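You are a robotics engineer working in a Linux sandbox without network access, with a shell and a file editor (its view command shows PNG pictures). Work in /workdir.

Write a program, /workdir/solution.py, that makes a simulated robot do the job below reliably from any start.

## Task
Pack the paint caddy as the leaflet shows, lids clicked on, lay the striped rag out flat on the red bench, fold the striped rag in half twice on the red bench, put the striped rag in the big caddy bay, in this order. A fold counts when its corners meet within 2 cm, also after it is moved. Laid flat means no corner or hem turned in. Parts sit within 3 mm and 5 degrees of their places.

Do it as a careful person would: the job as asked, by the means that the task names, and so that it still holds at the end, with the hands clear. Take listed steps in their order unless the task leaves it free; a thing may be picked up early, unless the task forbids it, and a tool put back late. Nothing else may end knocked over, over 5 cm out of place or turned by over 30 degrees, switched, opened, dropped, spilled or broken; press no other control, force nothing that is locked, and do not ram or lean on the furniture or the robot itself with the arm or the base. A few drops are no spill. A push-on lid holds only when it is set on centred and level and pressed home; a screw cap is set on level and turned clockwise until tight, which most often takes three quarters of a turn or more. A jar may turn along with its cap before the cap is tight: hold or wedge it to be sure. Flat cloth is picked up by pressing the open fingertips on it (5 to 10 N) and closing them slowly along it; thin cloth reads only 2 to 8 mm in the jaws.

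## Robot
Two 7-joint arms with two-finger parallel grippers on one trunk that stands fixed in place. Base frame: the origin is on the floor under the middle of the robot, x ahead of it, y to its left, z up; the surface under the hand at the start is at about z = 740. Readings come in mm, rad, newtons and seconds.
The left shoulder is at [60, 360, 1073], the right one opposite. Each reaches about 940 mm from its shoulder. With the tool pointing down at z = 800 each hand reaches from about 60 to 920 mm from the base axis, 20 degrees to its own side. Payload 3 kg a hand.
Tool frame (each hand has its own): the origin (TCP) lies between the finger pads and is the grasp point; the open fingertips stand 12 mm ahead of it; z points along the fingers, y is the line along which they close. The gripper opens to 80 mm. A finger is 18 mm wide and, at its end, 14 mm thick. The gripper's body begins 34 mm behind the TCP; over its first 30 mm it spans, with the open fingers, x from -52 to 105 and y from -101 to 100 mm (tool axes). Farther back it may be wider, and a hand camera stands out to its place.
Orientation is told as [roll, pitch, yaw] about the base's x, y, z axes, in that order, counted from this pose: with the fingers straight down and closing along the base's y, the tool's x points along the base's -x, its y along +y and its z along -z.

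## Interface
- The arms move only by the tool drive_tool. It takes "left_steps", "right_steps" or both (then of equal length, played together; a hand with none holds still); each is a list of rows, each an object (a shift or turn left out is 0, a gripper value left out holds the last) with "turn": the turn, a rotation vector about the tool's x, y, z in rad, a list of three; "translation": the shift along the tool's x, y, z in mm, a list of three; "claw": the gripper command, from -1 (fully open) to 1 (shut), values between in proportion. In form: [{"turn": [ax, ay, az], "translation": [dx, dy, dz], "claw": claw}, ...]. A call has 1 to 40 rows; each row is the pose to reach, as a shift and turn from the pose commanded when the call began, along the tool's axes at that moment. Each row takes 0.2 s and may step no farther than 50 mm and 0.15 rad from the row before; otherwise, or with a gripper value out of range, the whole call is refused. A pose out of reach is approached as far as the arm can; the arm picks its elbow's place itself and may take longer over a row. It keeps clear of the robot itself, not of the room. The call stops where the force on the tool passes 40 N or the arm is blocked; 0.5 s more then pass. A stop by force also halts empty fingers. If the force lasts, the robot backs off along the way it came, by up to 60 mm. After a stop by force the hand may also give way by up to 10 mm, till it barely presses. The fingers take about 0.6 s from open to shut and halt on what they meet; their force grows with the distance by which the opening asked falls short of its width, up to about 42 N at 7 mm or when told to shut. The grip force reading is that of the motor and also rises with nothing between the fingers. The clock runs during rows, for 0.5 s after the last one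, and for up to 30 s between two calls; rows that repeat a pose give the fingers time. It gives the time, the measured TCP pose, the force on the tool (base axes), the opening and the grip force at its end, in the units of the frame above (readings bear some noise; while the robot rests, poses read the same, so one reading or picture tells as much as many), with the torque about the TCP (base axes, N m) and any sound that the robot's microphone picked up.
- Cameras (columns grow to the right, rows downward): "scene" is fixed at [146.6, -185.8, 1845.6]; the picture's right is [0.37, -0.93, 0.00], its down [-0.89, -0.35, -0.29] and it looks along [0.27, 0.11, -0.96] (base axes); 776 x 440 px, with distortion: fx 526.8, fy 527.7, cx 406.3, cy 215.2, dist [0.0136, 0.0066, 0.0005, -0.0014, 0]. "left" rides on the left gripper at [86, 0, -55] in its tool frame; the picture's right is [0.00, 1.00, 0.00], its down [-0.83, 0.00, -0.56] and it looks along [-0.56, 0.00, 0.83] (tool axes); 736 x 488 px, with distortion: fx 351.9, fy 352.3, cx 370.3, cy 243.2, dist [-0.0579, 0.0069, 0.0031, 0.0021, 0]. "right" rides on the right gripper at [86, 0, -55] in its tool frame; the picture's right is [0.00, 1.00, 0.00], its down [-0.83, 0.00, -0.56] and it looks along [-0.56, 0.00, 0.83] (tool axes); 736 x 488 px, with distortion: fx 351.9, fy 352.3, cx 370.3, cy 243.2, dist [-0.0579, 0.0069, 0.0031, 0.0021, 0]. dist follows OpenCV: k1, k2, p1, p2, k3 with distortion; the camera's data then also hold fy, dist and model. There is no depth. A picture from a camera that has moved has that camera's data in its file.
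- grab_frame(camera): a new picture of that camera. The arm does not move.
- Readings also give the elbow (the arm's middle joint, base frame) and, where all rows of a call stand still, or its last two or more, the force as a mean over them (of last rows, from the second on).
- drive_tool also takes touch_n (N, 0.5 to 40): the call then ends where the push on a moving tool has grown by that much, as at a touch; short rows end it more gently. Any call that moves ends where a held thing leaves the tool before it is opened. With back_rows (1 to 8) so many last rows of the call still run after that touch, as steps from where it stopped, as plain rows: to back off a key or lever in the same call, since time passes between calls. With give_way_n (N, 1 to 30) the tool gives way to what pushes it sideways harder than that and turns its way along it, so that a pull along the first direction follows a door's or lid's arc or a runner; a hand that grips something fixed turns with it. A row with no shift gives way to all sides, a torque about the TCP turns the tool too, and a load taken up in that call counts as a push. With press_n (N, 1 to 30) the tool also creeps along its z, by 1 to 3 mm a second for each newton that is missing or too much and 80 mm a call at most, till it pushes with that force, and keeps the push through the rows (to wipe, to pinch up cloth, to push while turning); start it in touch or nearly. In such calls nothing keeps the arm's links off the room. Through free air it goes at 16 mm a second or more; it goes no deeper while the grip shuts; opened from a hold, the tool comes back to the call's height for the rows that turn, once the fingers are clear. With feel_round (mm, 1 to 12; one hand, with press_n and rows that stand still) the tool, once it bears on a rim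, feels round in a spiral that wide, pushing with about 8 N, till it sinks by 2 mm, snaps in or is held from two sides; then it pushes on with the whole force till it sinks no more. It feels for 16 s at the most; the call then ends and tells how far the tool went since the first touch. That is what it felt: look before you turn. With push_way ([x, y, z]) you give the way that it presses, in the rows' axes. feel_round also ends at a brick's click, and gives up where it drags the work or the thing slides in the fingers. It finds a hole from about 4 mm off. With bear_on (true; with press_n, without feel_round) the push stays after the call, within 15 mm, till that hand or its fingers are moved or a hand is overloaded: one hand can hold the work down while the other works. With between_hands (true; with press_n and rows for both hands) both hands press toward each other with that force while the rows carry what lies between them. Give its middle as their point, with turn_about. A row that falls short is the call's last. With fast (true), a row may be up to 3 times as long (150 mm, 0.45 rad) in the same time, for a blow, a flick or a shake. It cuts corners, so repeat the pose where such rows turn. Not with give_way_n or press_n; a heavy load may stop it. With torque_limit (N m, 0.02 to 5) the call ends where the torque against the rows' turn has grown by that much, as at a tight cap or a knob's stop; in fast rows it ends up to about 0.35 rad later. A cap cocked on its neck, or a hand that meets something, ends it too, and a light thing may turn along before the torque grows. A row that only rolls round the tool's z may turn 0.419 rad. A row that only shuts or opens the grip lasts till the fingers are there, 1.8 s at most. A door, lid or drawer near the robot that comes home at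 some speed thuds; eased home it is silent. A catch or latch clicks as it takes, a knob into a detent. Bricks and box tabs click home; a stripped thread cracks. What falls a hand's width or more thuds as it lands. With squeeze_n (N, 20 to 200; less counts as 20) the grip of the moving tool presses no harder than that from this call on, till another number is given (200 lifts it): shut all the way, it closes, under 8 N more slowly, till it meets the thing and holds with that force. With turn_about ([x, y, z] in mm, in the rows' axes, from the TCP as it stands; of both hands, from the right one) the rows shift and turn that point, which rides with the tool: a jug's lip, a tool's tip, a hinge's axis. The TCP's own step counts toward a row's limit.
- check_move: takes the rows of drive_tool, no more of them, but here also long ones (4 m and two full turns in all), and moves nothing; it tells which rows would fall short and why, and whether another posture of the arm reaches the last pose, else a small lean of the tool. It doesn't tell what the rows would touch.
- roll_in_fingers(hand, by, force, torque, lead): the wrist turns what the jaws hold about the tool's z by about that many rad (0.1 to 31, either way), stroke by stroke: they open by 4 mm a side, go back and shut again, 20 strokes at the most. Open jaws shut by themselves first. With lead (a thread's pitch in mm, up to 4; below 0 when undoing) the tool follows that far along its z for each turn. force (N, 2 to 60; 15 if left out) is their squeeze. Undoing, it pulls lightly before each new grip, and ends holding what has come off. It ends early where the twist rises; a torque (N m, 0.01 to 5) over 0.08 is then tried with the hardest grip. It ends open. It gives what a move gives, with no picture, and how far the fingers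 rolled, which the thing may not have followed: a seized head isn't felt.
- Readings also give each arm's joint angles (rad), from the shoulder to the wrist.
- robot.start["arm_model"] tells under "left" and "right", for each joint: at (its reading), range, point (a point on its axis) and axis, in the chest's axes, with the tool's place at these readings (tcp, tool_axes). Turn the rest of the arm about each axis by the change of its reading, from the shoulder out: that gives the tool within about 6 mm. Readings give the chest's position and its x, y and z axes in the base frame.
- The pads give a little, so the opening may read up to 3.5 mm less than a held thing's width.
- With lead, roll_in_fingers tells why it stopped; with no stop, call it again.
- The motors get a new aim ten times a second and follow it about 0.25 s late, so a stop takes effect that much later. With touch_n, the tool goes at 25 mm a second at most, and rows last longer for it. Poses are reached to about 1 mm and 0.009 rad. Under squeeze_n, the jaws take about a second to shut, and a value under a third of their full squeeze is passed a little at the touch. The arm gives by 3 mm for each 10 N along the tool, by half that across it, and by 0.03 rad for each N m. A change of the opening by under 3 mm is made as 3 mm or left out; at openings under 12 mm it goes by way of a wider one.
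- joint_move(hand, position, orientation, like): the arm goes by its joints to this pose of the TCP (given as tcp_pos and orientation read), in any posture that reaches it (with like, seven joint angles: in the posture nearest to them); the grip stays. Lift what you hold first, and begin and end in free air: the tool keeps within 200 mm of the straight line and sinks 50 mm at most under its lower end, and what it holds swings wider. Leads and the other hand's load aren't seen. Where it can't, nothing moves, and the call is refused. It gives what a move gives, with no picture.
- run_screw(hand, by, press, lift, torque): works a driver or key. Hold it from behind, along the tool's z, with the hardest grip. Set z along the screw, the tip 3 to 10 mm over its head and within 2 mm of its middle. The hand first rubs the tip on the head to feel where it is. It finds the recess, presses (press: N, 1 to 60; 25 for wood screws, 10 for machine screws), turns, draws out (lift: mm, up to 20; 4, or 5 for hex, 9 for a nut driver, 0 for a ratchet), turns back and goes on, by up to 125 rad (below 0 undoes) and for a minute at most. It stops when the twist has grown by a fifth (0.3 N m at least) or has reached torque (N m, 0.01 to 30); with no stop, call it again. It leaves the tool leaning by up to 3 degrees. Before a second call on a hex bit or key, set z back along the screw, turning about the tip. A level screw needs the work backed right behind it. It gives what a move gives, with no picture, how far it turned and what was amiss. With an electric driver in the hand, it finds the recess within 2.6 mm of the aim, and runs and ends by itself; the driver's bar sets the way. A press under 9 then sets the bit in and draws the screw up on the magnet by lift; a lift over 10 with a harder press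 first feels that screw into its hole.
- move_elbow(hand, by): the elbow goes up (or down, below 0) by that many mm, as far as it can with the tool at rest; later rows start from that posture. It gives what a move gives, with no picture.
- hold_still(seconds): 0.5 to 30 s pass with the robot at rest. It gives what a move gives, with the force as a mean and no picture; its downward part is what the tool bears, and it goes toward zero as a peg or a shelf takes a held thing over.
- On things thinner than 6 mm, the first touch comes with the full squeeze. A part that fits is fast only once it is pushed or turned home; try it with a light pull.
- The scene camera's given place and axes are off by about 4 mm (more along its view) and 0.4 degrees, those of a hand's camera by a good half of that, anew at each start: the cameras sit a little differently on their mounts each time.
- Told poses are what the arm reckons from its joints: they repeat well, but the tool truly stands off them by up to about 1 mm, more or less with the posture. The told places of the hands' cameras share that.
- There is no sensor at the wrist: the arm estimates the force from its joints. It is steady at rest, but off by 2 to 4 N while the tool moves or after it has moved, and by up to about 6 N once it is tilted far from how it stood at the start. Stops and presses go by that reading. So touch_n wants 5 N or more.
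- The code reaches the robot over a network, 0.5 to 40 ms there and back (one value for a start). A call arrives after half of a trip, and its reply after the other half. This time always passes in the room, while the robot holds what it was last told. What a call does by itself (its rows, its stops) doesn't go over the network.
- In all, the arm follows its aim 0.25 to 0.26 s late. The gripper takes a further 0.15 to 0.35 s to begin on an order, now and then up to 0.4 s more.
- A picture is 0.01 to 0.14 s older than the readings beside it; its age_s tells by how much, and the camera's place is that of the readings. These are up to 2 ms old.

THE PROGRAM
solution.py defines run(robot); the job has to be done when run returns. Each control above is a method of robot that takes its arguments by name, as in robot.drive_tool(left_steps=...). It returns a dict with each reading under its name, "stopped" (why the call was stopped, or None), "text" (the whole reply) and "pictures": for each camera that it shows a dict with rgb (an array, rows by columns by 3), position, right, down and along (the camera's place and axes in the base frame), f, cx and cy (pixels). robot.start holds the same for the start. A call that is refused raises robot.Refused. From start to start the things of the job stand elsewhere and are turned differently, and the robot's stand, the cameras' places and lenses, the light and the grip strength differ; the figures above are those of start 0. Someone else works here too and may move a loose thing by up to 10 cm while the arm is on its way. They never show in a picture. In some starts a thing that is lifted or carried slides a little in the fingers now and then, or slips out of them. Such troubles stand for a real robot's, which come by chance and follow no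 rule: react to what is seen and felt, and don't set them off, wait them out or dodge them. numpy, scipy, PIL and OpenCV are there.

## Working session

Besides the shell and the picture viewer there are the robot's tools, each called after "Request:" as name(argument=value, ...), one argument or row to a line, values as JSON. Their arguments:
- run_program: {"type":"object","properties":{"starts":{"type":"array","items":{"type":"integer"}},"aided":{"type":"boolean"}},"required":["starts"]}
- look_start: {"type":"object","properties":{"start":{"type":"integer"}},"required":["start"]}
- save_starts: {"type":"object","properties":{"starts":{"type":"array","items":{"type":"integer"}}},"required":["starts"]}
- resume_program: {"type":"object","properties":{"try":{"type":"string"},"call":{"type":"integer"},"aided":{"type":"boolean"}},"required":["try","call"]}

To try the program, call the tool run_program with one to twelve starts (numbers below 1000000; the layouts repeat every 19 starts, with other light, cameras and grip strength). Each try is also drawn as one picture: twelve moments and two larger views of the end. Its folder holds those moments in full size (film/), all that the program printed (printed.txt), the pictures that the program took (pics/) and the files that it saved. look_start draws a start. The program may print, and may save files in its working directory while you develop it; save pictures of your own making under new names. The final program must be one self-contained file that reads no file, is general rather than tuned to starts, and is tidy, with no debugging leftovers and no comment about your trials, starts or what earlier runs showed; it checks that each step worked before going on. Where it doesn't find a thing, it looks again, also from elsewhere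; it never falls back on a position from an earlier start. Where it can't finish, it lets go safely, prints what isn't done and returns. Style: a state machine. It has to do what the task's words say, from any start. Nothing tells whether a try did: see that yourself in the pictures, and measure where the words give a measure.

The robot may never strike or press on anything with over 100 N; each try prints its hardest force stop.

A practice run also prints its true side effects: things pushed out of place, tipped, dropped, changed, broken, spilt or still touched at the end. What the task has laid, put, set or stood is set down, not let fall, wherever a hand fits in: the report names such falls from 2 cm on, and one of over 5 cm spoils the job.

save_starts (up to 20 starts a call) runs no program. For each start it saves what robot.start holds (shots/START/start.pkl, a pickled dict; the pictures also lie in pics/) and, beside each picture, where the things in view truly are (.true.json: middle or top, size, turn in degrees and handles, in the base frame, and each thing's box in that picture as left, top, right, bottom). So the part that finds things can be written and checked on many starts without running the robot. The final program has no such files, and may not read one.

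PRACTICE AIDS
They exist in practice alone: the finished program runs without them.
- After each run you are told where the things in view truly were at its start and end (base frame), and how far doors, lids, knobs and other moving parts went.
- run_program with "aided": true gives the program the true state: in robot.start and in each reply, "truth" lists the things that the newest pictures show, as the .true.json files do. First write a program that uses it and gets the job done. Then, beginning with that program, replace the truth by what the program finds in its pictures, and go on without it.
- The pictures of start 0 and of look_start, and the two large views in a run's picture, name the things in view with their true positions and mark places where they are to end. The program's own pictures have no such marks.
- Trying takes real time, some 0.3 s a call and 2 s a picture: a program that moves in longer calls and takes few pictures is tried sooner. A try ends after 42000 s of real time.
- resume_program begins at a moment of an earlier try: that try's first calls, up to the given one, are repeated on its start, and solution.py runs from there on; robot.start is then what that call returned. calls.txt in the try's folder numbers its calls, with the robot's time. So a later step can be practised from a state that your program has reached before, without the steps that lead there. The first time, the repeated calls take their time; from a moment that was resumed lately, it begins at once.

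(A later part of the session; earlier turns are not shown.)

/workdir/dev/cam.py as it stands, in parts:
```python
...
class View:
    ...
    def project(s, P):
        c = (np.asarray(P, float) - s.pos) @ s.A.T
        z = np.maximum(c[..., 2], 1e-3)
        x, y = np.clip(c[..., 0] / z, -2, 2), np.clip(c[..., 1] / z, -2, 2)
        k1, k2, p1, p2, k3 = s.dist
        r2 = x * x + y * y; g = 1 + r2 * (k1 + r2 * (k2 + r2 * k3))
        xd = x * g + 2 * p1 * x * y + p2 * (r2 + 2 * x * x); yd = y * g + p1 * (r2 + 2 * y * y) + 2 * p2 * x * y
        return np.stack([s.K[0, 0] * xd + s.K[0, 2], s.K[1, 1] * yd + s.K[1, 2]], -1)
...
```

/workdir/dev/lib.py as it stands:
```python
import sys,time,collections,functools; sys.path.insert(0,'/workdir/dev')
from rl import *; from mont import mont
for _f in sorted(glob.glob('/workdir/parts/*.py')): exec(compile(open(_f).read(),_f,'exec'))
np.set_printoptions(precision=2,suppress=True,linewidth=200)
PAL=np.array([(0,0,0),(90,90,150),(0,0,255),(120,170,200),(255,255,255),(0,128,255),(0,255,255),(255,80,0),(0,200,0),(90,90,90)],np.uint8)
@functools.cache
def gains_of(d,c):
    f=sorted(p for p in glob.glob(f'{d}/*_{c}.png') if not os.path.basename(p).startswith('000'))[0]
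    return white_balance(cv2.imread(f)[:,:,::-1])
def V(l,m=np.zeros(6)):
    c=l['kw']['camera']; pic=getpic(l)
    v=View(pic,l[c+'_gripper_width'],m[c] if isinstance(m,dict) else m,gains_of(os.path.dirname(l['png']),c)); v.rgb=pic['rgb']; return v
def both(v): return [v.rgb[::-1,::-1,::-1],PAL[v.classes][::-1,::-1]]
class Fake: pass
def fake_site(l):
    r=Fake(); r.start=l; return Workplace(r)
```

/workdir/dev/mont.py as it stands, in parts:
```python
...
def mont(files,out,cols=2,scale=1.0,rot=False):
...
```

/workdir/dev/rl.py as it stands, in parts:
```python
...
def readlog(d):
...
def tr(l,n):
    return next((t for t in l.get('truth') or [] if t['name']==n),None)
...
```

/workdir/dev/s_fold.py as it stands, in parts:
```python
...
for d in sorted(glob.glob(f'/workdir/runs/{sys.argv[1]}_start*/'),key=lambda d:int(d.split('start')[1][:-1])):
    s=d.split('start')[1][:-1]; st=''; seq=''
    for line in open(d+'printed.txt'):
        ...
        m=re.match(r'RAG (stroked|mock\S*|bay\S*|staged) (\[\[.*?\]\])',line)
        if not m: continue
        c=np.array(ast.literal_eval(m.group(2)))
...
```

```bash
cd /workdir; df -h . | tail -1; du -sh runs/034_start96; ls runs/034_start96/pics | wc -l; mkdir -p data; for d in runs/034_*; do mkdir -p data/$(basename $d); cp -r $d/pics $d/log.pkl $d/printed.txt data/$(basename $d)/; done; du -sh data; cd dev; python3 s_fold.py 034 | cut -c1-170
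```

```text
/dev/vda        252G  4.3G   77G   6% /
242M	runs/034_start96
964
2.4G	data
78 F1 far dx -14 dy -19 z  3 14 | near dx  15 dy   4 z  3  4
78     stroked                x [ 0  0  0 -3] y [  0 -15  12  -7] z [ 1  3  1 21] xy 27 3d 28
78     staged                 x [  0  15 -12   6] y [ 0 -1  1 -4] z [ 1  3  1 21] xy 27 3d 27
78     staged                 x [ 0  4 -3  1] y [  0 -15  10  -8] z [ 1  3  1 23] xy 26 3d 29
78     staged                 x [ 0  2 -1  0] y [  0 -15   9  -8] z [ 1  3  1 23] xy 24 3d 28
78     bay                    x [ 0  2 -3  0] y [  0 -17  14  -1] z [ 7  9  7 28] xy 31 3d 31
78 F1 far dx -11 dy -13 z  8 13 | near dx  10 dy   4 z  1  4
78     stroked                x [ 0  2 -1 -1] y [  0 -14  -3 -10] z [ 1  3  7 16] xy 14 3d 18
78     staged                 x [ 0 14  2  9] y [ 0 -1 -2 -3] z [ 1  3  7 16] xy 14 3d 18
78     staged                 x [0 7 1 7] y [  0 -13  -3  -8] z [ 1  3  8 15] xy 15 3d 18
78     staged                 x [ 0  2 -1  4] y [  0 -13  -2  -9] z [ 1  3  8 16] xy 13 3d 18
78     staged                 x [ 0  2 -1  4] y [  0 -14  -3  -9] z [ 1  3  8 16] xy 14 3d 18
78     staged                 x [0 2 0 4] y [  0 -13  -2  -8] z [ 1  3  8 16] xy 13 3d 17
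78     staged                 x [ 0  2 -1  3] y [  0 -14  -3  -9] z [ 1  3  8 16] xy 14 3d 18
78     staged                 x [ 0  2 -1  4] y [  0 -14  -3  -9] z [ 1  3  8 16] xy 14 3d 18
78     staged                 x [ 0  1 -1  3] y [  0 -14  -3  -9] z [ 1  3  8 16] xy 14 3d 18
78     staged                 x [ 0  1 -1  3] y [  0 -14  -3  -9] z [ 1  3  8 16] xy 14 3d 18
78     staged                 x [ 0  1 -1  3] y [  0 -14  -3  -9] z [ 1  3  8 16] xy 14 3d 18
78     staged                 x [ 0  3 -1  4] y [  0 -14  -3  -9] z [ 1  3  8 16] xy 14 3d 18
78     staged                 x [ 0  1 -1  3] y [  0 -14  -2  -9] z [ 1  3  8 16] xy 14 3d 18
78     staged                 x [ 0  1 -1  3] y [  0 -14  -3  -9] z [ 1  3  8 16] xy 14 3d 18
78     staged                 x [ 0  1 -1  2] y [  0 -14  -3  -9] z [ 1  3  8 16] xy 14 3d 18
78     staged                 x [ 0  0 -2  2] y [  0 -14  -3  -9] z [ 1  3  8 16] xy 14 3d 18
78     staged                 x [ 0  0 -1  3] y [  0 -14  -3  -9] z [ 1  3  8 16] xy 14 3d 18
78     staged                 x [ 0  0 -2  2] y [  0 -14  -3  -9] z [ 1  3  8 16] xy 14 3d 18
78     staged                 x [ 0  0 -1  3] y [  0 -14  -3  -9] z [ 1  3  8 16] xy 14 3d 18
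78     staged                 x [ 0  0 -2  2] y [  0 -14  -3  -9] z [ 1  3  8 16] xy 14 3d 18
78     staged                 x [ 0  0 -1  2] y [  0 -14  -2  -9] z [ 1  3  8 16] xy 14 3d 18
78     staged                 x [ 0 -1 -2  2] y [  0 -14  -3  -9] z [ 1  3  8 16] xy 14 3d 18
78     staged                 x [ 0  0 -1  2] y [  0 -14  -3  -9] z [ 1  3  8 16] xy 14 3d 18
78     staged                 x [ 0  0 -1  2] y [  0 -14  -3  -9] z [ 1  3  8 16] xy 14 3d 18
78     staged                 x [ 0  2 -1  4] y [  0 -14  -3  -8] z [ 1  3  8 16] xy 14 3d 17
78     staged                 x [ 0  1 -2  3] y [  0 -14  -3  -8] z [ 1  3  8 16] xy 14 3d 17
78 == !?!???hnSm12ttBh!hnSmm!Sm12tt!!!!!!!!!!!!!!!!!!!!t! 3055
91 F1 far dx  -6 dy -16 z  1 15 | near dx   5 dy  -9 z  1  1
91     stroked                x [  0 -11   3   5] y [ 0 -5  2 -5] z [ 1  2  6 21] xy 16 3d 25
91     staged                 x [ 0  5 -2  5] y [  0 -11   3   5] z [ 1  2  6 21] xy 16 3d 25
91     staged                 x [ 0 -9  5 10] y [ 0 -7  4 -2] z [ 1  2  7 21] xy 20 3d 27
91     staged                 x [  0 -11   4  10] y [ 0 -6  3 -4] z [ 1  2  7 21] xy 21 3d 28
91     staged                 x [  0 -11   4  10] y [ 0 -6  3 -3] z [ 1  2  7 21] xy 21 3d 28
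91     staged                 x [  0 -11   4  10] y [ 0 -6  3 -4] z [ 1  2  7 21] xy 21 3d 28
91     staged                 x [  0 -11   4  10] y [ 0 -5  3 -3] z [ 1  2  7 21] xy 21 3d 28
91     staged                 x [  0 -11   4  10] y [ 0 -6  2 -4] z [ 1  2  7 21] xy 21 3d 28
91     staged                 x [  0 -11   4   9] y [ 0 -6  2 -3] z [ 1  2  7 21] xy 20 3d 28
91     staged                 x [  0 -11   4   9] y [ 0 -5  3 -3] z [ 1  2  7 21] xy 20 3d 28
91     staged                 x [  0 -11   5  10] y [ 0 -6  2 -4] z [ 1  2  7 21] xy 21 3d 28
91     staged                 x [  0 -11   4  10] y [ 0 -6  2 -4] z [ 1  2  7 21] xy 21 3d 28
91     staged                 x [  0 -11   4  10] y [ 0 -5  3 -3] z [ 1  2  7 21] xy 21 3d 28
91     staged                 x [  0 -11   4  10] y [ 0 -5  3 -3] z [ 1  2  7 21] xy 21 3d 28
91     staged                 x [  0 -11   4  10] y [ 0 -6  2 -4] z [ 1  2  7 21] xy 21 3d 28
91     staged                 x [  0 -11   4   9] y [ 0 -6  2 -4] z [ 1  2  7 21] xy 20 3d 28
91     staged                 x [  0 -11   4   9] y [ 0 -6  2 -4] z [ 1  2  7 21] xy 20 3d 28
91     staged                 x [  0 -11   5  10] y [ 0 -6  2 -4] z [ 1  2  7 21] xy 21 3d 28
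91     staged                 x [  0 -11   4  10] y [ 0 -6  3 -4] z [ 1  2  7 21] xy 21 3d 28
91     staged                 x [  0 -11   4  10] y [ 0 -5  3 -3] z [ 1  2  7 21] xy 21 3d 28
91     staged                 x [  0 -12   4  10] y [ 0 -5  3 -3] z [ 1  2  7 21] xy 22 3d 29
91     staged                 x [  0 -11   4  10] y [ 0 -5  3 -3] z [ 1  2  7 21] xy 21 3d 28
91     staged                 x [  0 -11   4  10] y [ 0 -5  3 -3] z [ 1  2  7 21] xy 21 3d 28
91     staged                 x [  0 -11   4  10] y [ 0 -6  3 -3] z [ 1  2  7 21] xy 21 3d 28
91     staged                 x [  0 -12   4  10] y [ 0 -6  2 -4] z [ 1  2  7 21] xy 22 3d 29
91     staged                 x [  0 -11   4  10] y [ 0 -6  2 -4] z [ 1  2  7 21] xy 21 3d 28
91     staged                 x [  0 -11   4  10] y [ 0 -6  2 -4] z [ 1  2  7 21] xy 21 3d 28
91 == !?!?hnSmmSm12tt!!!!!!!!!!!!!!!!!!!!!!! 2266
96 F1 far dx  -3 dy  -9 z  1  1 | near dx  -1 dy  -2 z  4  6
96     stroked                x [ 0 -3 -9 -6] y [ 0  1 10 -1] z [ 2  4 14 22] xy 13 3d 21
96     staged                 x [  0  -1 -10   1] y [ 0 -3 -8 -6] z [ 2  4 14 22] xy 13 3d 21
96     staged                 x [ 0 -3 -9 -4] y [ 0  0  7 -2] z [ 2  5 14 22] xy 11 3d 20
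96     bay                    x [ 0 -1 -4  1] y [0 1 3 1] z [10 12 25 29] xy 5 3d 19
96 F1 far dx  -7 dy  -7 z  4  4 | near dx  -2 dy  -5 z 12 18
96     stroked                x [  0  -4 -12 -10] y [ 0  1 -1 -4] z [ 2  4 18 17] xy 12 3d 20
96     staged                 x [ 0 -1  1  4] y [  0  -4 -12 -10] z [ 2  4 18 17] xy 12 3d 20
96     staged                 x [  0  -3 -12  -8] y [ 0  1 -2 -4] z [ 3  5 18 17] xy 12 3d 19
96     bay                    x [ 0 -1 -5 -4] y [ 0  1 -2 -3] z [12 14 27 28] xy 5 3d 17
96 F1 far dx  -4 dy -14 z  1 11 | near dx   7 dy -12 z  6 16
96     stroked                x [  0 -11 -12  -8] y [ 0 -7  1 -4] z [ 1  6 10 16] xy 13 3d 17
96     staged                 x [ 0  4 -4  2] y [  0 -12 -11  -8] z [ 1  6 10 16] xy 13 3d 17
96     staged                 x [  0 -10 -12  -7] y [ 0 -7  0 -4] z [ 1  6 10 16] xy 12 3d 17
96     bay                    x [ 0 -7 -6 -4] y [ 0 -3  2 -2] z [ 7 15 18 26] xy 8 3d 20
96 F1 far dx -14 dy -14 z  1 15 | near dx  12 dy  -5 z  1  4
96     stroked                x [ 0 -1 -4  9] y [  0 -11 -14  -5] z [ 1  3  6 37] xy 16 3d 37
96     staged                 x [ 0 12 14  6] y [ 0 -2 -6  9] z [ 1  3  6 37] xy 17 3d 38
96     staged                 x [ 0  3  1 15] y [  0 -11 -13  -3] z [ 1  3  7 37] xy 17 3d 39
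96     staged                 x [ 0  1 -2 15] y [  0 -12 -12  -7] z [ 1  3  7 38] xy 18 3d 41
96     bay                    x [ 0  6  0 20] y [  0 -10  -2 -10] z [13 19 20 44] xy 22 3d 38
96 == !?!?hnSmmSm12tBcBhhnSS!hnSm12tBhnSm12tBhnSmmSm12ttB 4495
104 F1 far dx  -6 dy -11 z 10  4 | near dx  12 dy -12 z  4 13
104     stroked                x [ 0 -6 -8 -1] y [ 0 -8 -1  1] z [1 4 9 6] xy 10 3d 11
104     staged                 x [ 0  7  0 -1] y [ 0 -7 -8 -1] z [1 4 9 6] xy 10 3d 11
104     staged                 x [ 0 -6 -8  0] y [ 0 -8 -2  1] z [1 4 9 6] xy 11 3d 11
104     bay                    x [ 0 -6 -5 -3] y [ 0 -7  0  1] z [ 7  9 14 15] xy 9 3d 10
104 F1 far dx -25 dy  20 z  3  3 | near dx   3 dy  -5 z  3 11
104     stroked                x [ 0 -8 -7 15] y [  0  -3   6 -14] z [ 2  1 11 15] xy 30 3d 30
104     staged                 x [ 0  3 -6 15] y [ 0 -8 -6 15] z [ 2  1 11 15] xy 30 3d 30
104     staged                 x [ 0 -7 -6 17] y [  0  -4   6 -14] z [ 2  1 11 15] xy 30 3d 31
104     bay                    x [ 0 -5 -3 21] y [  0  -4   3 -15] z [ 8  7 20 20] xy 30 3d 31
104 F1 far dx   7 dy  -3 z  3  5 | near dx -15 dy -22 z  5 13
104     stroked                x [  0 -18 -18  -7] y [ 0 16 12 19] z [ 2  9 20 11] xy 24 3d 28
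104     staged                 x [  0 -17 -13 -20] y [  0 -18 -18  -7] z [ 2  9 20 11] xy 25 3d 29
104     staged                 x [  0 -17 -15  -6] y [ 0 15 11 19] z [ 2 11 22 13] xy 23 3d 27
104     bay                    x [  0 -15  -6  28] y [ 0 13  8 32] z [ 9 22 34  7] xy 47 3d 50
104 == hh!hhnSSm12tBhhnS!hnhnSmmSmmSm12tBhnhhn!SmmSm12tBcB 4475
114 F1 far dx  -4 dy  -6 z  5  9 | near dx   0 dy -14 z  3 10
114     stroked                x [  0 -11 -14  -9] y [0 3 7 4] z [ 1  4 15 16] xy 16 3d 21
114     staged                 x [ 0 -3 -7 -4] y [  0 -11 -14  -9] z [ 1  4 15 16] xy 16 3d 21
114     staged                 x [  0 -12 -15  -9] y [0 1 4 2] z [ 1  4 16 16] xy 16 3d 22
114     bay                    x [ 0 -8 -5 -1] y [0 2 6 5] z [ 8 10 21 25] xy 8 3d 18
114 F1 far dx  -9 dy -10 z  1  9 | near dx   9 dy   1 z  1 17
114     stroked                x [  0  -3 -19  -8] y [ 0 -5  1 -7] z [ 1  1  1 25] xy 19 3d 28
114     staged                 x [ 0  4 -4  6] y [  0  -4 -19  -9] z [ 1  1  1 25] xy 19 3d 28
114     staged                 x [  0  -3 -19  -6] y [ 0 -4 -2 -8] z [ 1  1  1 25] xy 19 3d 28
114     staged                 x [  0  -3 -19  -4] y [ 0 -4  0 -7] z [ 1  1  1 25] xy 19 3d 29
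114     bay                    x [  0  -3 -12  10] y [ 0 -5 -7 -6] z [ 7 15 38 32] xy 22 3d 34
114 F1 far dx   0 dy -17 z  1  3 | near dx  -4 dy  -9 z  3  8
114 F1 far dx   0 dy   0 z  1  3 | near dx   0 dy   5 z 10 18
114     stroked                x [ 0  4 -9  4] y [ 0  3  2 -3] z [ 6  6 19  9] xy 14 3d 18
114     staged                 x [ 0 -3 -2  3] y [ 0  4 -9  4] z [ 6  6 19  9] xy 14 3d 18
114     staged                 x [  0   2 -10   4] y [ 0  4  0 -1] z [ 6  6 19  9] xy 14 3d 18
114     staged                 x [ 0  4 -9  5] y [ 0  3  2 -2] z [ 6  6 19  9] xy 15 3d 18
114     bay                    x [0 2 0 8] y [ 0  8 10 17] z [21 20 34 16] xy 19 3d 21
114 == hh!Sm12tBhhnhnhnhnhnSm12ttBcBhhnSm12hhhnSm12ttBcB 4254
117 F1 far dx  -3 dy  -8 z  1 11 | near dx  10 dy  -7 z  2 13
117     stroked                x [ 0 -6 -6  0] y [ 0 -7  3 -4] z [ 2  2  2 18] xy 10 3d 18
117     staged                 x [ 0  6 -3  4] y [ 0 -7 -6  0] z [ 2  2  2 18] xy 9 3d 18
117     staged                 x [ 0 -6 -6  2] y [ 0 -6  2 -3] z [ 2  2  2 18] xy 9 3d 19
117     bay                    x [ 0 -4 -5  1] y [ 0 -6  2 -2] z [ 7  9  9 25] xy 8 3d 18
117 F1 far dx  -7 dy -12 z  7  4 | near dx  14 dy -13 z  1 13
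117     stroked                x [  0 -14  -7   1] y [  0 -10   2   1] z [ 1  4  9 12] xy 19 3d 20
117     staged                 x [ 0 10 -2 -1] y [  0 -14  -7   1] z [ 1  4  9 12] xy 19 3d 20
117     staged                 x [ 0 -7 -6  3] y [  0 -14   0   4] z [ 1  5  9 12] xy 21 3d 22
117     staged                 x [  0 -12  -6   3] y [  0 -12   1   2] z [ 1  5  9 12] xy 21 3d 22
117     staged                 x [  0 -11  -5   6] y [  0 -12   1   1] z [ 1  5 10 13] xy 21 3d 23
117     staged                 x [  0 -12  -5   6] y [  0 -11   2   2] z [ 1  6 10 13] xy 22 3d 23
117     staged                 x [  0 -11  -5   7] y [  0 -11   1   2] z [ 1  6 10 12] xy 22 3d 23
117     staged                 x [  0 -12  -5   6] y [  0 -12   1   1] z [ 1  6 10 12] xy 22 3d 23
117     staged                 x [  0 -12  -5   7] y [  0 -12   1   1] z [ 1  6 10 12] xy 23 3d 24
117     staged                 x [  0 -11  -4   8] y [  0 -12   2   2] z [ 1  6 10 13] xy 24 3d 25
117     staged                 x [  0 -11  -5   7] y [  0 -12   1   1] z [ 1  6 10 12] xy 22 3d 23
117     staged                 x [  0 -12  -5   7] y [  0 -12   1   2] z [ 1  6 10 13] xy 24 3d 25
117     staged                 x [  0 -11  -5   7] y [  0 -12   1   2] z [ 1  6 10 13] xy 23 3d 24
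117     staged                 x [  0 -12  -5   7] y [  0 -12   1   2] z [ 1  6 10 13] xy 24 3d 25
117     staged                 x [  0 -11  -5   8] y [  0 -12   1   1] z [ 1  6 10 13] xy 23 3d 24
117     staged                 x [  0 -12  -5   7] y [  0 -12   1   2] z [ 1  6 10 13] xy 24 3d 25
117     staged                 x [  0 -12  -5   7] y [  0 -11   2   2] z [ 1  6 10 13] xy 23 3d 24
117     staged                 x [  0 -11  -5   7] y [  0 -12   2   3] z [ 1  6 10 13] xy 23 3d 24
117     staged                 x [  0 -11  -5   7] y [  0 -12   2   3] z [ 1  6 10 13] xy 23 3d 24
117     staged                 x [  0 -11  -5   8] y [  0 -12   1   3] z [ 1  6 10 13] xy 24 3d 25
117     staged                 x [  0 -11  -5   8] y [  0 -12   1   3] z [ 1  6 10 13] xy 24 3d 25
117     staged                 x [  0 -11  -5   8] y [  0 -13   1   2] z [ 1  6 10 13] xy 24 3d 25
117     staged                 x [  0 -11  -5   8] y [  0 -11   2   3] z [ 1  6 10 13] xy 24 3d 25
117     staged                 x [  0 -11  -5   8] y [  0 -12   2   3] z [ 1  6 10 12] xy 24 3d 25
117     staged                 x [  0 -10  -4   9] y [  0 -12   1   3] z [ 1  6 10 13] xy 24 3d 25
117     staged                 x [  0 -11  -4   8] y [  0 -12   1   3] z [ 1  6 10 12] xy 24 3d 25
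117     staged                 x [  0 -11  -5   8] y [  0 -12   2   3] z [ 1  6 10 12] xy 24 3d 25
117 == hnSmmSm12tBhhnSmmSmmSm12tt!!!!!!!!!!!!!!!!!!!!!!! 3185
119 F1 far dx  -2 dy  -8 z  1 11 | near dx   2 dy -10 z  1  1
119     stroked                x [  0 -10 -10  -4] y [ 0 -2  5 -3] z [ 1  1 12 19] xy 11 3d 19
119     staged                 x [ 0  1 -6  2] y [  0 -10  -9  -4] z [ 1  1 12 19] xy 11 3d 19
119     staged                 x [  0 -10  -9  -3] y [ 0 -3  4 -4] z [ 1  1 13 19] xy 10 3d 19
119     bay                    x [ 0 -6 -3  0] y [ 0 -2  5  1] z [ 7  8 20 26] xy 8 3d 19
119 F1 far dx  -5 dy -17 z  7 19 | near dx   9 dy  -8 z  5 11
119     stroked                x [  0  -9 -12  10] y [ 0 -8 -5 -7] z [ 1  1  1 11] xy 22 3d 24
119     staged                 x [0 9 6 7] y [  0  -9 -12  10] z [ 1  1  1 11] xy 22 3d 24
119     staged                 x [  0  -8 -12   8] y [ 0 -9 -5 -5] z [ 1  1  2 11] xy 20 3d 22
119     bay                    x [ 0 -8 -8  0] y [ 0 -7 -5 -3] z [ 7  7  9 15] xy 11 3d 12
119 == h!hh!hnSmmSm12tBhnSm12tBhhhhnSS!hhnSm1SmmSmmSmmhnh!hnSS!hhnSm 5364
120 F1 far dx  -3 dy  -4 z  1  8 | near dx -12 dy -24 z  1 15
120     stroked                x [  0 -23 -36 -23] y [ 0 15 16 15] z [ 1  2  5 15] xy 39 3d 40
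120     staged                 x [  0 -14 -15 -14] y [  0 -23 -36 -23] z [ 1  2  5 15] xy 39 3d 39
120     staged                 x [  0 -25 -37 -23] y [ 0 12 11 13] z [ 1  2  5 15] xy 39 3d 39
120     bay                    x [  0  -7 -20   3] y [0 2 2 6] z [ 7 10 19 23] xy 23 3d 24
120 F1 far dx  -3 dy -16 z  1 17 | near dx   2 dy -12 z  1  5
120     stroked                x [  0 -12  -8 -11] y [ 0 -3  5 -2] z [ 1  3  1 15] xy 12 3d 18
120     staged                 x [ 0  2 -5  1] y [  0 -12  -7 -11] z [ 1  3  1 15] xy 12 3d 18
120     staged                 x [  0 -11  -8  -7] y [ 0 -7  2 -4] z [ 1  4  1 16] xy 13 3d 17
120     staged                 x [  0 -11  -7  -6] y [ 0 -6  2 -3] z [ 1  4  1 15] xy 13 3d 16
120     staged                 x [  0 -12  -7  -6] y [ 0 -5  3 -2] z [ 1  4  1 15] xy 13 3d 15
120     bay                    x [  0 -11  -7  -8] y [ 0 -3  5  3] z [ 7  9  7 20] xy 11 3d 16
120 F1 far dx  -4 dy  11 z  1 17 | near dx   4 dy  -4 z  5  8
120     stroked                x [  0   4 -20  -9] y [ 0  3 -1 -5] z [ 3  4 14 13] xy 24 3d 26
120     staged                 x [ 0 -2 -3  3] y [  0   4 -20 -10] z [ 3  4 14 13] xy 24 3d 26
120     staged                 x [  0   4 -21  -9] y [ 0  3 -3 -6] z [ 4  4 14 14] xy 26 3d 28
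120     bay                    x [  0   2 -22   2] y [ 0  3  0 -7] z [ 8  9 21 27] xy 25 3d 27
120 F1 far dx  21 dy  -3 z  1  8 | near dx  12 dy  10 z  3 13
120 == !?hnSm12tBcBcBhnSmmSm1!hhnSm12tttBhhnSm12tBcBcBhhhn!hhnSm12hhhh!hhhnSm 5381
122 F1 far dx  -3 dy -22 z  3 16 | near dx -14 dy -29 z  1  6
122 == !?hhnS!S!S!S!hnS!Sm12hnhnhnhnhnSmmS!Sm1S!1hnSSSmmS!hnSm1!hnhnhnhnhnhnhnhhn 5316
125 F1 far dx  -7 dy -32 z  3  2 | near dx  -1 dy  -1 z  1  8
125     stroked                x [ 0 -3 25  6] y [0 1 7 3] z [ 1  4 10 22] xy 29 3d 29
125     staged                 x [ 0 -2 -1 -2] y [ 0 -2 27  7] z [ 1  4 10 22] xy 29 3d 30
125     staged                 x [ 0 -3 25  6] y [0 0 9 3] z [ 1  4 10 23] xy 29 3d 30
125     bay                    x [ 0 -1 27 16] y [0 0 9 0] z [ 7 12 18 44] xy 29 3d 40
125 F1 far dx  -7 dy  -5 z  4  7 | near dx   3 dy  -7 z  1 13
125     stroked                x [ 0 -4 -1  6] y [ 0 -1  0 -6] z [ 1  8 17 20] xy 11 3d 21
125     staged                 x [0 0 0 7] y [ 0 -5 -1  4] z [ 1  8 17 20] xy 11 3d 21
125     staged                 x [ 0 -5 -1  6] y [ 0 -1  1 -5] z [ 1  8 18 20] xy 12 3d 21
125     bay                    x [ 0 -3  3 30] y [ 0 -1 -1  1] z [ 7 17 30 24] xy 33 3d 34
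125 == !hnSmmSmmSmmSmmhnSm12tBcBhnS!hnhnhnSmmSm12tBcB 4017
127 F1 far dx  -2 dy -11 z  6  9 | near dx   1 dy  -9 z  5  7
127     stroked                x [ 0 -9 -4 -1] y [ 0 -1  2  1] z [1 3 5 7] xy 9 3d 9
127     staged                 x [ 0  1 -2 -1] y [ 0 -9 -3  0] z [1 3 5 7] xy 9 3d 10
127     staged                 x [ 0 -9 -3  1] y [ 0 -2  3  2] z [1 3 5 7] xy 11 3d 11
127     staged                 x [ 0 -9 -2  3] y [ 0 -2  2  1] z [1 3 6 7] xy 12 3d 13
127     staged                 x [ 0 -9 -2  4] y [ 0 -1  3  2] z [1 3 6 6] xy 13 3d 14
127     staged                 x [  0 -10  -3   3] y [ 0 -1  3  2] z [1 3 6 6] xy 13 3d 14
127     staged                 x [ 0 -9 -2  4] y [ 0 -1  3  2] z [1 3 6 6] xy 13 3d 14
127     staged                 x [ 0 -9 -2  4] y [ 0 -1  3  2] z [1 3 6 6] xy 13 3d 14
127     staged                 x [ 0 -9 -3  5] y [ 0 -1  3  3] z [1 3 6 6] xy 15 3d 15
127     staged                 x [ 0 -9 -2  5] y [ 0 -1  3  3] z [1 3 6 6] xy 15 3d 15
127     staged                 x [ 0 -9 -2  6] y [ 0 -1  3  3] z [1 3 6 6] xy 16 3d 16
127     staged                 x [ 0 -9 -2  6] y [ 0 -2  3  2] z [1 3 6 6] xy 16 3d 16
127     bay                    x [ 0 -9 -2  5] y [ 0 -1  3  2] z [1 3 6 6] xy 14 3d 15
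127     staged                 x [ 0 -9 -2  5] y [ 0 -1  3  2] z [1 3 6 6] xy 14 3d 15
127     staged                 x [ 0 -9 -2  6] y [ 0 -2  3  2] z [1 3 6 6] xy 16 3d 16
127     staged                 x [ 0 -9 -2  6] y [ 0 -2  3  3] z [1 3 6 6] xy 16 3d 16
127     staged                 x [ 0 -9 -2  6] y [ 0 -1  3  3] z [1 3 6 6] xy 16 3d 16
127     staged                 x [ 0 -9 -2  6] y [ 0 -2  2  2] z [1 3 6 6] xy 16 3d 16
127     bay                    x [ 0  0  4 69] y [ 0  7  8 28] z [15 24 19  7] xy 74 3d 75
127 F1 far dx  -4 dy -11 z  5 12 | near dx  23 dy  -6 z  7 26
127     stroked                x [ 0 -7  4  7] y [  0 -10   5   1] z [ 3  8  1 13] xy 19 3d 20
127     staged                 x [ 0  9 -5  0] y [ 0 -8  5  7] z [ 3  8  1 13] xy 19 3d 20
127     staged                 x [ 0 -7  3  8] y [  0 -11   6   2] z [ 3 10  2 13] xy 20 3d 21
127     bay                    x [ 0 -6  1  4] y [ 0 -7  8  4] z [ 8 14  7 18] xy 17 3d 18
127 F1 far dx  -1 dy  -1 z  2 15 | near dx   8 dy   1 z  3 19
127     stroked                x [ 0 -2 -1  9] y [0 1 8 0] z [ 1 11 12 10] xy 13 3d 14
127     staged                 x [ 0 -1 -8  1] y [ 0 -2  0  9] z [ 1 11 12 10] xy 13 3d 14
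127     staged                 x [ 0 -1  0  9] y [0 0 8 0] z [ 1 12 14 11] xy 12 3d 15
127     bay                    x [ 0 -2 -2  5] y [ 0  1  7 -5] z [ 7 15 17 20] xy 14 3d 15
127 == hnSmmSm12t!!!!!!!!!B!!!!!BcBcBhhhhnSmmSmmSm12tBhnSmmSmmSm12tB 4451
130 F1 far dx -12 dy -18 z  8  2 | near dx   2 dy  -5 z  1  5
130     stroked                x [ 0 -6 13  3] y [ 0 -3 17  7] z [ 1  4  6 10] xy 28 3d 28
130     staged                 x [  0   2 -15  -6] y [ 0 -6 16  4] z [ 1  4  6 10] xy 28 3d 28
130     staged                 x [ 0 -5 13  9] y [ 0 -3 20  9] z [ 1  4  7 12] xy 29 3d 29
130     bay                    x [ 0 -5 12  5] y [ 0 -2 18  9] z [ 7 10 12 16] xy 26 3d 26
130 F1 far dx  -3 dy -11 z  4  8 | near dx   4 dy -12 z  1  4
130     stroked                x [  0 -15 -13   4] y [ 0 -2  1  2] z [ 1  1 14 11] xy 19 3d 22
130     staged                 x [ 0  1 -2 -2] y [  0 -15 -13   4] z [ 1  1 14 11] xy 19 3d 22
130     staged                 x [  0 -14 -13   4] y [ 0 -3  1  3] z [ 1  1 15 11] xy 19 3d 21
130     staged                 x [  0 -15 -12   5] y [ 0 -3  0  2] z [ 1  1 16 11] xy 21 3d 23
130     staged                 x [  0 -15 -11   4] y [ 0 -3  0  2] z [ 1  1 17 11] xy 20 3d 22
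130     staged                 x [  0 -14 -11   5] y [ 0 -2  1  2] z [ 1  1 17 11] xy 19 3d 22
130     staged                 x [  0 -15 -11   5] y [ 0 -2  0  2] z [ 1  1 17 11] xy 20 3d 23
130     staged                 x [  0 -15 -10   5] y [ 0 -3  0  1] z [ 1  1 17 11] xy 20 3d 23
130     staged                 x [  0 -15 -11   5] y [ 0 -2  1  2] z [ 1  1 17 11] xy 20 3d 23
130     staged                 x [  0 -15 -11   4] y [ 0 -2  0  1] z [ 1  1 17 11] xy 19 3d 22
130     staged                 x [  0 -14 -10   5] y [ 0 -2  1  2] z [ 1  1 18 11] xy 19 3d 22
130     staged                 x [  0 -14 -10   5] y [ 0 -2  0  1] z [ 1  1 18 11] xy 19 3d 22
130     staged                 x [  0 -14 -10   5] y [ 0 -2  0  1] z [ 1  1 18 11] xy 19 3d 22
130     staged                 x [  0 -15 -11   4] y [ 0 -2  0  1] z [ 1  1 18 11] xy 19 3d 22
130     staged                 x [  0 -14 -10   5] y [ 0 -2  0  1] z [ 1  1 18 11] xy 19 3d 22
130     staged                 x [  0 -15 -11   4] y [ 0 -1  1  1] z [ 1  1 18 11] xy 19 3d 22
130     staged                 x [  0 -15 -10   5] y [ 0 -1  1  1] z [ 1  1 18 11] xy 20 3d 22
130     staged                 x [  0 -15 -10   5] y [ 0 -1  1  1] z [ 1  1 18 11] xy 20 3d 22
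130     staged                 x [  0 -15 -10   5] y [0 0 1 1] z [ 1  1 18 11] xy 20 3d 22
130     staged                 x [  0 -15 -11   4] y [ 0 -1  1  1] z [ 1  1 18 11] xy 19 3d 22
130     staged                 x [  0 -15 -10   4] y [ 0 -1  1  1] z [ 1  1 18 11] xy 19 3d 22
130     staged                 x [  0 -15 -10   5] y [ 0 -1  1  1] z [ 1  1 18 11] xy 20 3d 22
130     staged                 x [  0 -15 -10   4] y [ 0 -1  1  1] z [ 1  1 18 11] xy 19 3d 22
130 == !h!h!hnS!hhnSm12tBhhhhnSSmmSm12t!!!!!!!!!!!!!!!!!!!! 3818
```

```bash
cd /workdir; for s in 96 104 78 91 114 117 119 120 122 125 127 130; do echo "--- $s"; grep -E "^(Setback|CRASH|Not done|Done)" runs/034_start$s/printed.txt | cut -c1-150; done
```

```text
--- 96
Setback in FIT_LID: the move was stopped (stopped in row 11 (right hand): the held thing left the tool; the commanded pose is now the measured one)
Setback in LAY_BRUSH: the move was stopped (stopped in row 7 (right hand): the held thing left the tool; the commanded pose is now the measured one)
Setback in SPREAD_RAG: the rag's edge does not come taut
Done: the caddy is packed, and the rag lies folded in its big bay.
--- 104
Setback in HANG_RAG: the rag is not in the left hand
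Setback in SPREAD_RAG: the rag's edge does not come taut
Setback in READ_RAG: the move was stopped (stopped in row 5 (left hand): the force on the tool passed its limit at 40 N (the readings are from after t
Done: the caddy is packed, and the rag lies folded in its big bay.
--- 78
Setback in SEAT_POT: the move was stopped (stopped in row 12 (right hand): the held thing left the tool; the commanded pose is now the measured one)
Setback in LAY_BRUSH: the move was stopped (stopped in row 10 (right hand): the held thing left the tool; the commanded pose is now the measured one)
Setback in HANG_RAG: the rag is not in the left hand
Setback in READ_RAG: the move was stopped (stopped in row 5 (left hand): the force on the tool passed its limit at 43 N (the readings are from after t
Setback in STOW_RAG: the rag is not in the right hand
Setback in STOW_RAG: the rag is not in the right hand
Setback in STOW_RAG: the rag is not in the right hand
Setback in STOW_RAG: the rag is not in the right hand
Setback in STOW_RAG: the rag is not in the right hand
Setback in STOW_RAG: the rag is not in the right hand
Setback in STOW_RAG: the rag is not in the right hand
Setback in STOW_RAG: the rag is not in the right hand
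Setback in STOW_RAG: the rag is not in the right hand
Setback in STOW_RAG: the rag is not in the right hand
Setback in STOW_RAG: the rag is not in the right hand
Setback in STOW_RAG: the rag is not in the right hand
Setback in STOW_RAG: the rag is not in the right hand
Setback in STOW_RAG: the rag is not in the right hand
Setback in STOW_RAG: the rag is not in the right hand
Setback in STOW_RAG: the rag is not in the right hand
Setback in STOW_RAG: the rag is not in the right hand
Setback in STOW_RAG: the rag is not in the right hand
Setback in STOW_RAG: the rag is not in the right hand
Setback in STOW_RAG: the rag is not in the right hand
Setback in STOW_RAG: the rag is not in the right hand
Setback in STOW_RAG: the rag is not in the right hand
Not done: the rag is not in the big bay.
--- 91
Setback in SEAT_POT: the move was stopped (stopped in row 5 (right hand): the held thing left the tool; the commanded pose is now the measured one)
Setback in SEAT_POT: the move was stopped (stopped in row 5 (right hand): the held thing left the tool; the commanded pose is now the measured one)
Setback in STOW_RAG: the rag is not in the right hand
Setback in STOW_RAG: the rag is not in the right hand
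Setback in STOW_RAG: the rag is not in the right hand
Setback in STOW_RAG: the rag is not in the right hand
Setback in STOW_RAG: the rag is not in the right hand
Setback in STOW_RAG: the rag is not in the right hand
Setback in STOW_RAG: the rag is not in the right hand
Setback in STOW_RAG: the rag is not in the right hand
Setback in STOW_RAG: the rag is not in the right hand
Setback in STOW_RAG: the rag is not in the right hand
Setback in STOW_RAG: the rag is not in the right hand
Setback in STOW_RAG: the rag is not in the right hand
Setback in STOW_RAG: the rag is not in the right hand
Setback in STOW_RAG: the rag is not in the right hand
Setback in STOW_RAG: the rag is not in the right hand
Setback in STOW_RAG: the rag is not in the right hand
Setback in STOW_RAG: the rag is not in the right hand
Setback in STOW_RAG: the rag is not in the right hand
Setback in STOW_RAG: the rag is not in the right hand
Setback in STOW_RAG: the rag is not in the right hand
Setback in STOW_RAG: the rag is not in the right hand
Setback in STOW_RAG: the rag is not in the right hand
Setback in STOW_RAG: the rag is not in the right hand
Setback in STOW_RAG: the rag is not in the right hand
Not done: the rag is not in the big bay.
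--- 114
Setback in HANG_RAG: the move was stopped (stopped in row 3 (left hand): the held thing left the tool; the commanded pose is now the measured one)
Done: the caddy is packed, and the rag lies folded in its big bay.
--- 117
Setback in STOW_RAG: the rag is not in the right hand
Setback in STOW_RAG: the rag is not in the right hand
Setback in STOW_RAG: the rag is not in the right hand
Setback in STOW_RAG: the rag is not in the right hand
Setback in STOW_RAG: the rag is not in the right hand
Setback in STOW_RAG: the rag is not in the right hand
Setback in STOW_RAG: the rag is not in the right hand
Setback in STOW_RAG: the rag is not in the right hand
Setback in STOW_RAG: the rag is not in the right hand
Setback in STOW_RAG: the rag is not in the right hand
Setback in STOW_RAG: the rag is not in the right hand
Setback in STOW_RAG: the rag is not in the right hand
Setback in STOW_RAG: the rag is not in the right hand
Setback in STOW_RAG: the rag is not in the right hand
Setback in STOW_RAG: the rag is not in the right hand
Setback in STOW_RAG: the rag is not in the right hand
Setback in STOW_RAG: the rag is not in the right hand
Setback in STOW_RAG: the rag is not in the right hand
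Setback in STOW_RAG: the rag is not in the right hand
Setback in STOW_RAG: the rag is not in the right hand
Setback in STOW_RAG: the rag is not in the right hand
Setback in STOW_RAG: the rag is not in the right hand
Setback in STOW_RAG: the rag is not in the right hand
Setback in STOW_RAG: the rag is not in the right hand
Not done: the rag is not in the big bay.
--- 119
Setback in HANG_RAG: the rag is not in the left hand
Setback in HANG_RAG: the rag is not in the left hand
Setback in SPREAD_RAG: the rag's edge does not come taut
Setback in HANG_RAG: the rag is not in the left hand
Setback in SPREAD_RAG: the rag's edge does not come taut
CRASH Traceback (most recent call last): | File "solution.py", line 2639, in run | try: _run(spy) | File "solution.py", line 2471, in run | state = ru
--- 120
Setback in SEAT_POT: the move was stopped (stopped in row 5 (right hand): the held thing left the tool; the commanded pose is now the measured one)
Setback in FOLD_ONCE: a hand fell short of its aim
Setback in SPAN_RAG: a hand fell short of its aim
Setback in HANG_RAG: the rag is not in the left hand
CRASH Traceback (most recent call last): | File "solution.py", line 2639, in run | try: _run(spy) | File "solution.py", line 2471, in run | state = ru
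--- 122
Setback in FIT_LID: the move was stopped (stopped in row 12 (right hand): the held thing left the tool; the commanded pose is now the measured one)
Setback in SPREAD_RAG: there is no room for the rag on the bench
Setback in SPREAD_RAG: there is no room for the rag on the bench
Setback in SPREAD_RAG: there is no room for the rag on the bench
Setback in SPREAD_RAG: there is no room for the rag on the bench
Setback in SPREAD_RAG: there is no room for the rag on the bench
Setback in SPREAD_RAG: there is no room for the rag on the bench
Setback in SPREAD_RAG: there is no room for the rag on the bench
Setback in SPREAD_RAG: there is no room for the rag on the bench
Setback in FOLD_ONCE: a hand fell short of its aim
CRASH Traceback (most recent call last): | File "solution.py", line 2639, in run | try: _run(spy) | File "solution.py", line 2471, in run | state = ru
--- 125
Setback in FIT_LID: there is no pot under the green lid
Setback in SPREAD_RAG: the move was stopped (stopped in row 1 (left hand): the held thing left the tool; the commanded pose is now the measured one)
Done: the caddy is packed, and the rag lies folded in its big bay.
--- 127
Setback in STOW_RAG: the move was stopped (stopped in row 4 (right hand): the held thing left the tool; the commanded pose is now the measured one)
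Setback in STOW_RAG: the move was stopped (stopped in row 4 (right hand): the held thing left the tool; the commanded pose is now the measured one)
Setback in STOW_RAG: the move was stopped (stopped in row 5 (right hand): the held thing left the tool; the commanded pose is now the measured one)
Setback in STOW_RAG: the rag is not in the right hand
Setback in STOW_RAG: the rag is not in the right hand
Setback in STOW_RAG: the rag is not in the right hand
Setback in STOW_RAG: the rag is not in the right hand
Setback in STOW_RAG: the move was stopped (stopped in row 4 (right hand): the held thing left the tool; the commanded pose is now the measured one)
Setback in STOW_RAG: the rag is not in the right hand
Setback in CHECK_BAY: the rag is not in the big bay
Setback in STOW_RAG: the rag is not in the right hand
Setback in STOW_RAG: the move was stopped (stopped in row 4 (right hand): the held thing left the tool; the commanded pose is now the measured one)
Setback in STOW_RAG: the move was stopped (stopped in row 5 (right hand): the held thing left the tool; the commanded pose is now the measured one)
Setback in STOW_RAG: the rag is not in the right hand
Done: the caddy is packed, and the rag lies folded in its big bay.
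--- 130
Setback in PICK: the fingers met something on their way to the brush
Setback in HANG_RAG: the rag is not in the left hand
Setback in HANG_RAG: the rag is not in the left hand
Setback in SPREAD_RAG: the rag's edge does not come taut
Setback in STOW_RAG: the rag is not in the right hand
Setback in STOW_RAG: the rag is not in the right hand
Setback in STOW_RAG: the rag is not in the right hand
Setback in STOW_RAG: the rag is not in the right hand
Setback in STOW_RAG: the rag is not in the right hand
Setback in STOW_RAG: the rag is not in the right hand
Setback in STOW_RAG: the rag is not in the right hand
Setback in STOW_RAG: the rag is not in the right hand
Setback in STOW_RAG: the rag is not in the right hand
Setback in STOW_RAG: the rag is not in the right hand
Setback in STOW_RAG: the rag is not in the right hand
Setback in STOW_RAG: the rag is not in the right hand
Setback in STOW_RAG: the rag is not in the right hand
Setback in STOW_RAG: the rag is not in the right hand
Setback in STOW_RAG: the rag is not in the right hand
Setback in STOW_RAG: the rag is not in the right hand
Setback in STOW_RAG: the rag is not in the right hand
Setback in STOW_RAG: the rag is not in the right hand
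Setback in STOW_RAG: the rag is not in the right hand
Setback in STOW_RAG: the rag is not in the right hand
Setback in STOW_RAG: the rag is not in the right hand
Not done: the rag is not in the big bay.
```

```bash
cd /workdir/dev; cat mont.py; sed -i "s/^        if not m: continue\$/        if not m or (m.group(1)=='staged' and last=='staged'): continue\n        last=m.group(1)/; s/st=''; seq=''/st=last=''; seq=''/" s_fold.py; cat > cu.py <<'EOF'
from lib import *
import re,pickle
def closeups(run):
    """list of dict(start, tag, ls (log entries), corners in order L1..L4)"""
    out=[]
    for d in sorted(glob.glob(f'/workdir/data/{run}_start*'),key=lambda d:int(d.split('start')[1])):
        L={l['n']:l for l in readlog(d)}; cur=None; k=0
        for line in open(d+'/printed.txt'):
            if line.startswith('=='): cur=None
            if line.startswith('== FOLD_ONCE'): k+=1
            if line.startswith('CLOSE'):
                _,tag,n=line.split()
                if cur is None: cur=dict(start=int(d.split('start')[1]),k=k,tag=tag,ls=[],dir=d); out.append(cur)
                l=L[int(n)]; cur['ls'].append(l); cur['c']=np.array(tr(l,'striped rag')['own_corners'],float)
    return out
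def load(run):
    f=f'/workdir/data/cu{run}.pkl'
    if not os.path.exists(f): pickle.dump(closeups(run),open(f,'wb'))
    return pickle.load(open(f,'rb'))
def marked(l,c,m=np.zeros(6),crop=None,scale=1):
    v=V(l,m); im=np.ascontiguousarray(v.rgb[:,:,::-1]); p=v.project(c)
    for i,q in enumerate(p): cv2.circle(im,tuple(q.round().astype(int).tolist()),2,[(0,0,255),(0,200,0),(0,200,255),(255,0,255)][i],-1)
    return im[::-1,::-1]
if __name__=='__main__':
    S=load(sys.argv[1])
    for i,s in enumerate(S): print(i,s['start'],s['k'],s['tag'],len(s['ls']),end=' | ')
EOF
python3 cu.py 034
```

```text
import sys,cv2,numpy as np,os
def mont(files,out,cols=2,scale=1.0,rot=False):
    ims=[]
    for f in files:
        im=cv2.imread(f) if isinstance(f,str) else f
        if rot: im=im[::-1,::-1].copy()
        im=cv2.resize(im,None,fx=scale,fy=scale,interpolation=cv2.INTER_AREA if scale<1 else cv2.INTER_CUBIC)
        if isinstance(f,str): cv2.putText(im,'/'.join(f.split('/')[1:2]+f.split('/')[-1:])[:-4],(4,14),0,0.45,(0,255,255),1)
        ims.append(im)
    h=max(i.shape[0] for i in ims);w=max(i.shape[1] for i in ims)
    ims=[cv2.copyMakeBorder(i,0,h-i.shape[0],0,w-i.shape[1],0) for i in ims]
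    while len(ims)%cols: ims.append(ims[0]*0)
    cv2.imwrite(out,np.vstack([np.hstack(ims[k:k+cols]) for k in range(0,len(ims),cols)]))
if __name__=='__main__':
    a=sys.argv[1:]
    mont(a[4:],a[0],int(a[1]),float(a[2]),a[3]=='r')
0 78 1 f1 4 | 1 78 1 f2 5 | 2 78 1 bay 3 | 3 78 2 f1 4 | 4 78 2 f2 5 | 5 91 1 f1 4 | 6 91 1 f2 5 | 7 96 1 f1 4 | 8 96 1 f2 5 | 9 96 1 bay 3 | 10 96 2 f1 4 | 11 96 2 f2 5 | 12 96 2 bay 3 | 13 96 3 f1 4 | 14 96 3 f2 5 | 15 96 3 bay 3 | 16 96 4 f1 4 | 17 96 4 f2 5 | 18 96 4 bay 3 | 19 104 1 f1 4 | 20 104 1 f2 5 | 21 104 1 bay 3 | 22 104 2 f1 4 | 23 104 2 f2 5 | 24 104 2 bay 3 | 25 104 3 f1 4 | 26 104 3 f2 5 | 27 104 3 bay 3 | 28 114 1 f1 4 | 29 114 1 f2 5 | 30 114 1 bay 3 | 31 114 2 f1 4 | 32 114 2 f2 5 | 33 114 2 bay 3 | 34 114 3 f1 4 | 35 114 4 f1 4 | 36 114 4 f2 5 | 37 114 4 bay 3 | 38 117 1 f1 4 | 39 117 1 f2 5 | 40 117 1 bay 3 | 41 117 2 f1 4 | 42 117 2 f2 5 | 43 119 1 f1 4 | 44 119 1 f2 5 | 45 119 1 bay 3 | 46 119 2 f1 4 | 47 119 2 f2 5 | 48 119 2 bay 3 | 49 120 1 f1 4 | 50 120 1 f2 5 | 51 120 1 bay 3 | 52 120 3 f1 4 | 53 120 3 f2 5 | 54 120 3 bay 3 | 55 120 4 f1 4 | 56 120 4 f2 5 | 57 120 4 bay 3 | 58 120 5 f1 4 | 59 122 1 f1 4 | 60 125 1 f1 4 | 61 125 1 f2 5 | 62 125 1 bay 3 | 63 125 2 f1 4 | 64 125 2 f2 5 | 65 125 2 bay 3 | 66 127 1 f1 4 | 67 127 1 f2 5 | 68 127 1 bay 3 | 69 127 1 bay 3 | 70 127 2 f1 4 | 71 127 2 f2 5 | 72 127 2 bay 3 | 73 127 3 f1 4 | 74 127 3 f2 5 | 75 127 3 bay 3 | 76 130 1 f1 4 | 77 130 1 f2 5 | 78 130 1 bay 3 | 79 130 2 f1 4 | 80 130 2 f2 5 | 
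```

```bash
cd /workdir/dev; cat > v_cu.py <<'EOF'
from cu import *
S=load(sys.argv[1]); ims=[]
for i in map(int,sys.argv[4:]):
    s=S[i]; print(i,s['start'],s['tag'],(s['c']-(0,0,740)).astype(int).tolist())
    ims+=[marked(l,s['c']) for l in s['ls']]
mont(ims,'/workdir/view/a.png',int(sys.argv[2]),float(sys.argv[3]))
EOF
python3 v_cu.py 034 2 1 44
```

```text
44 119 f2 [[444, 233, 1], [445, 240, 12], [450, 232, 19], [454, 234, 1]]
```

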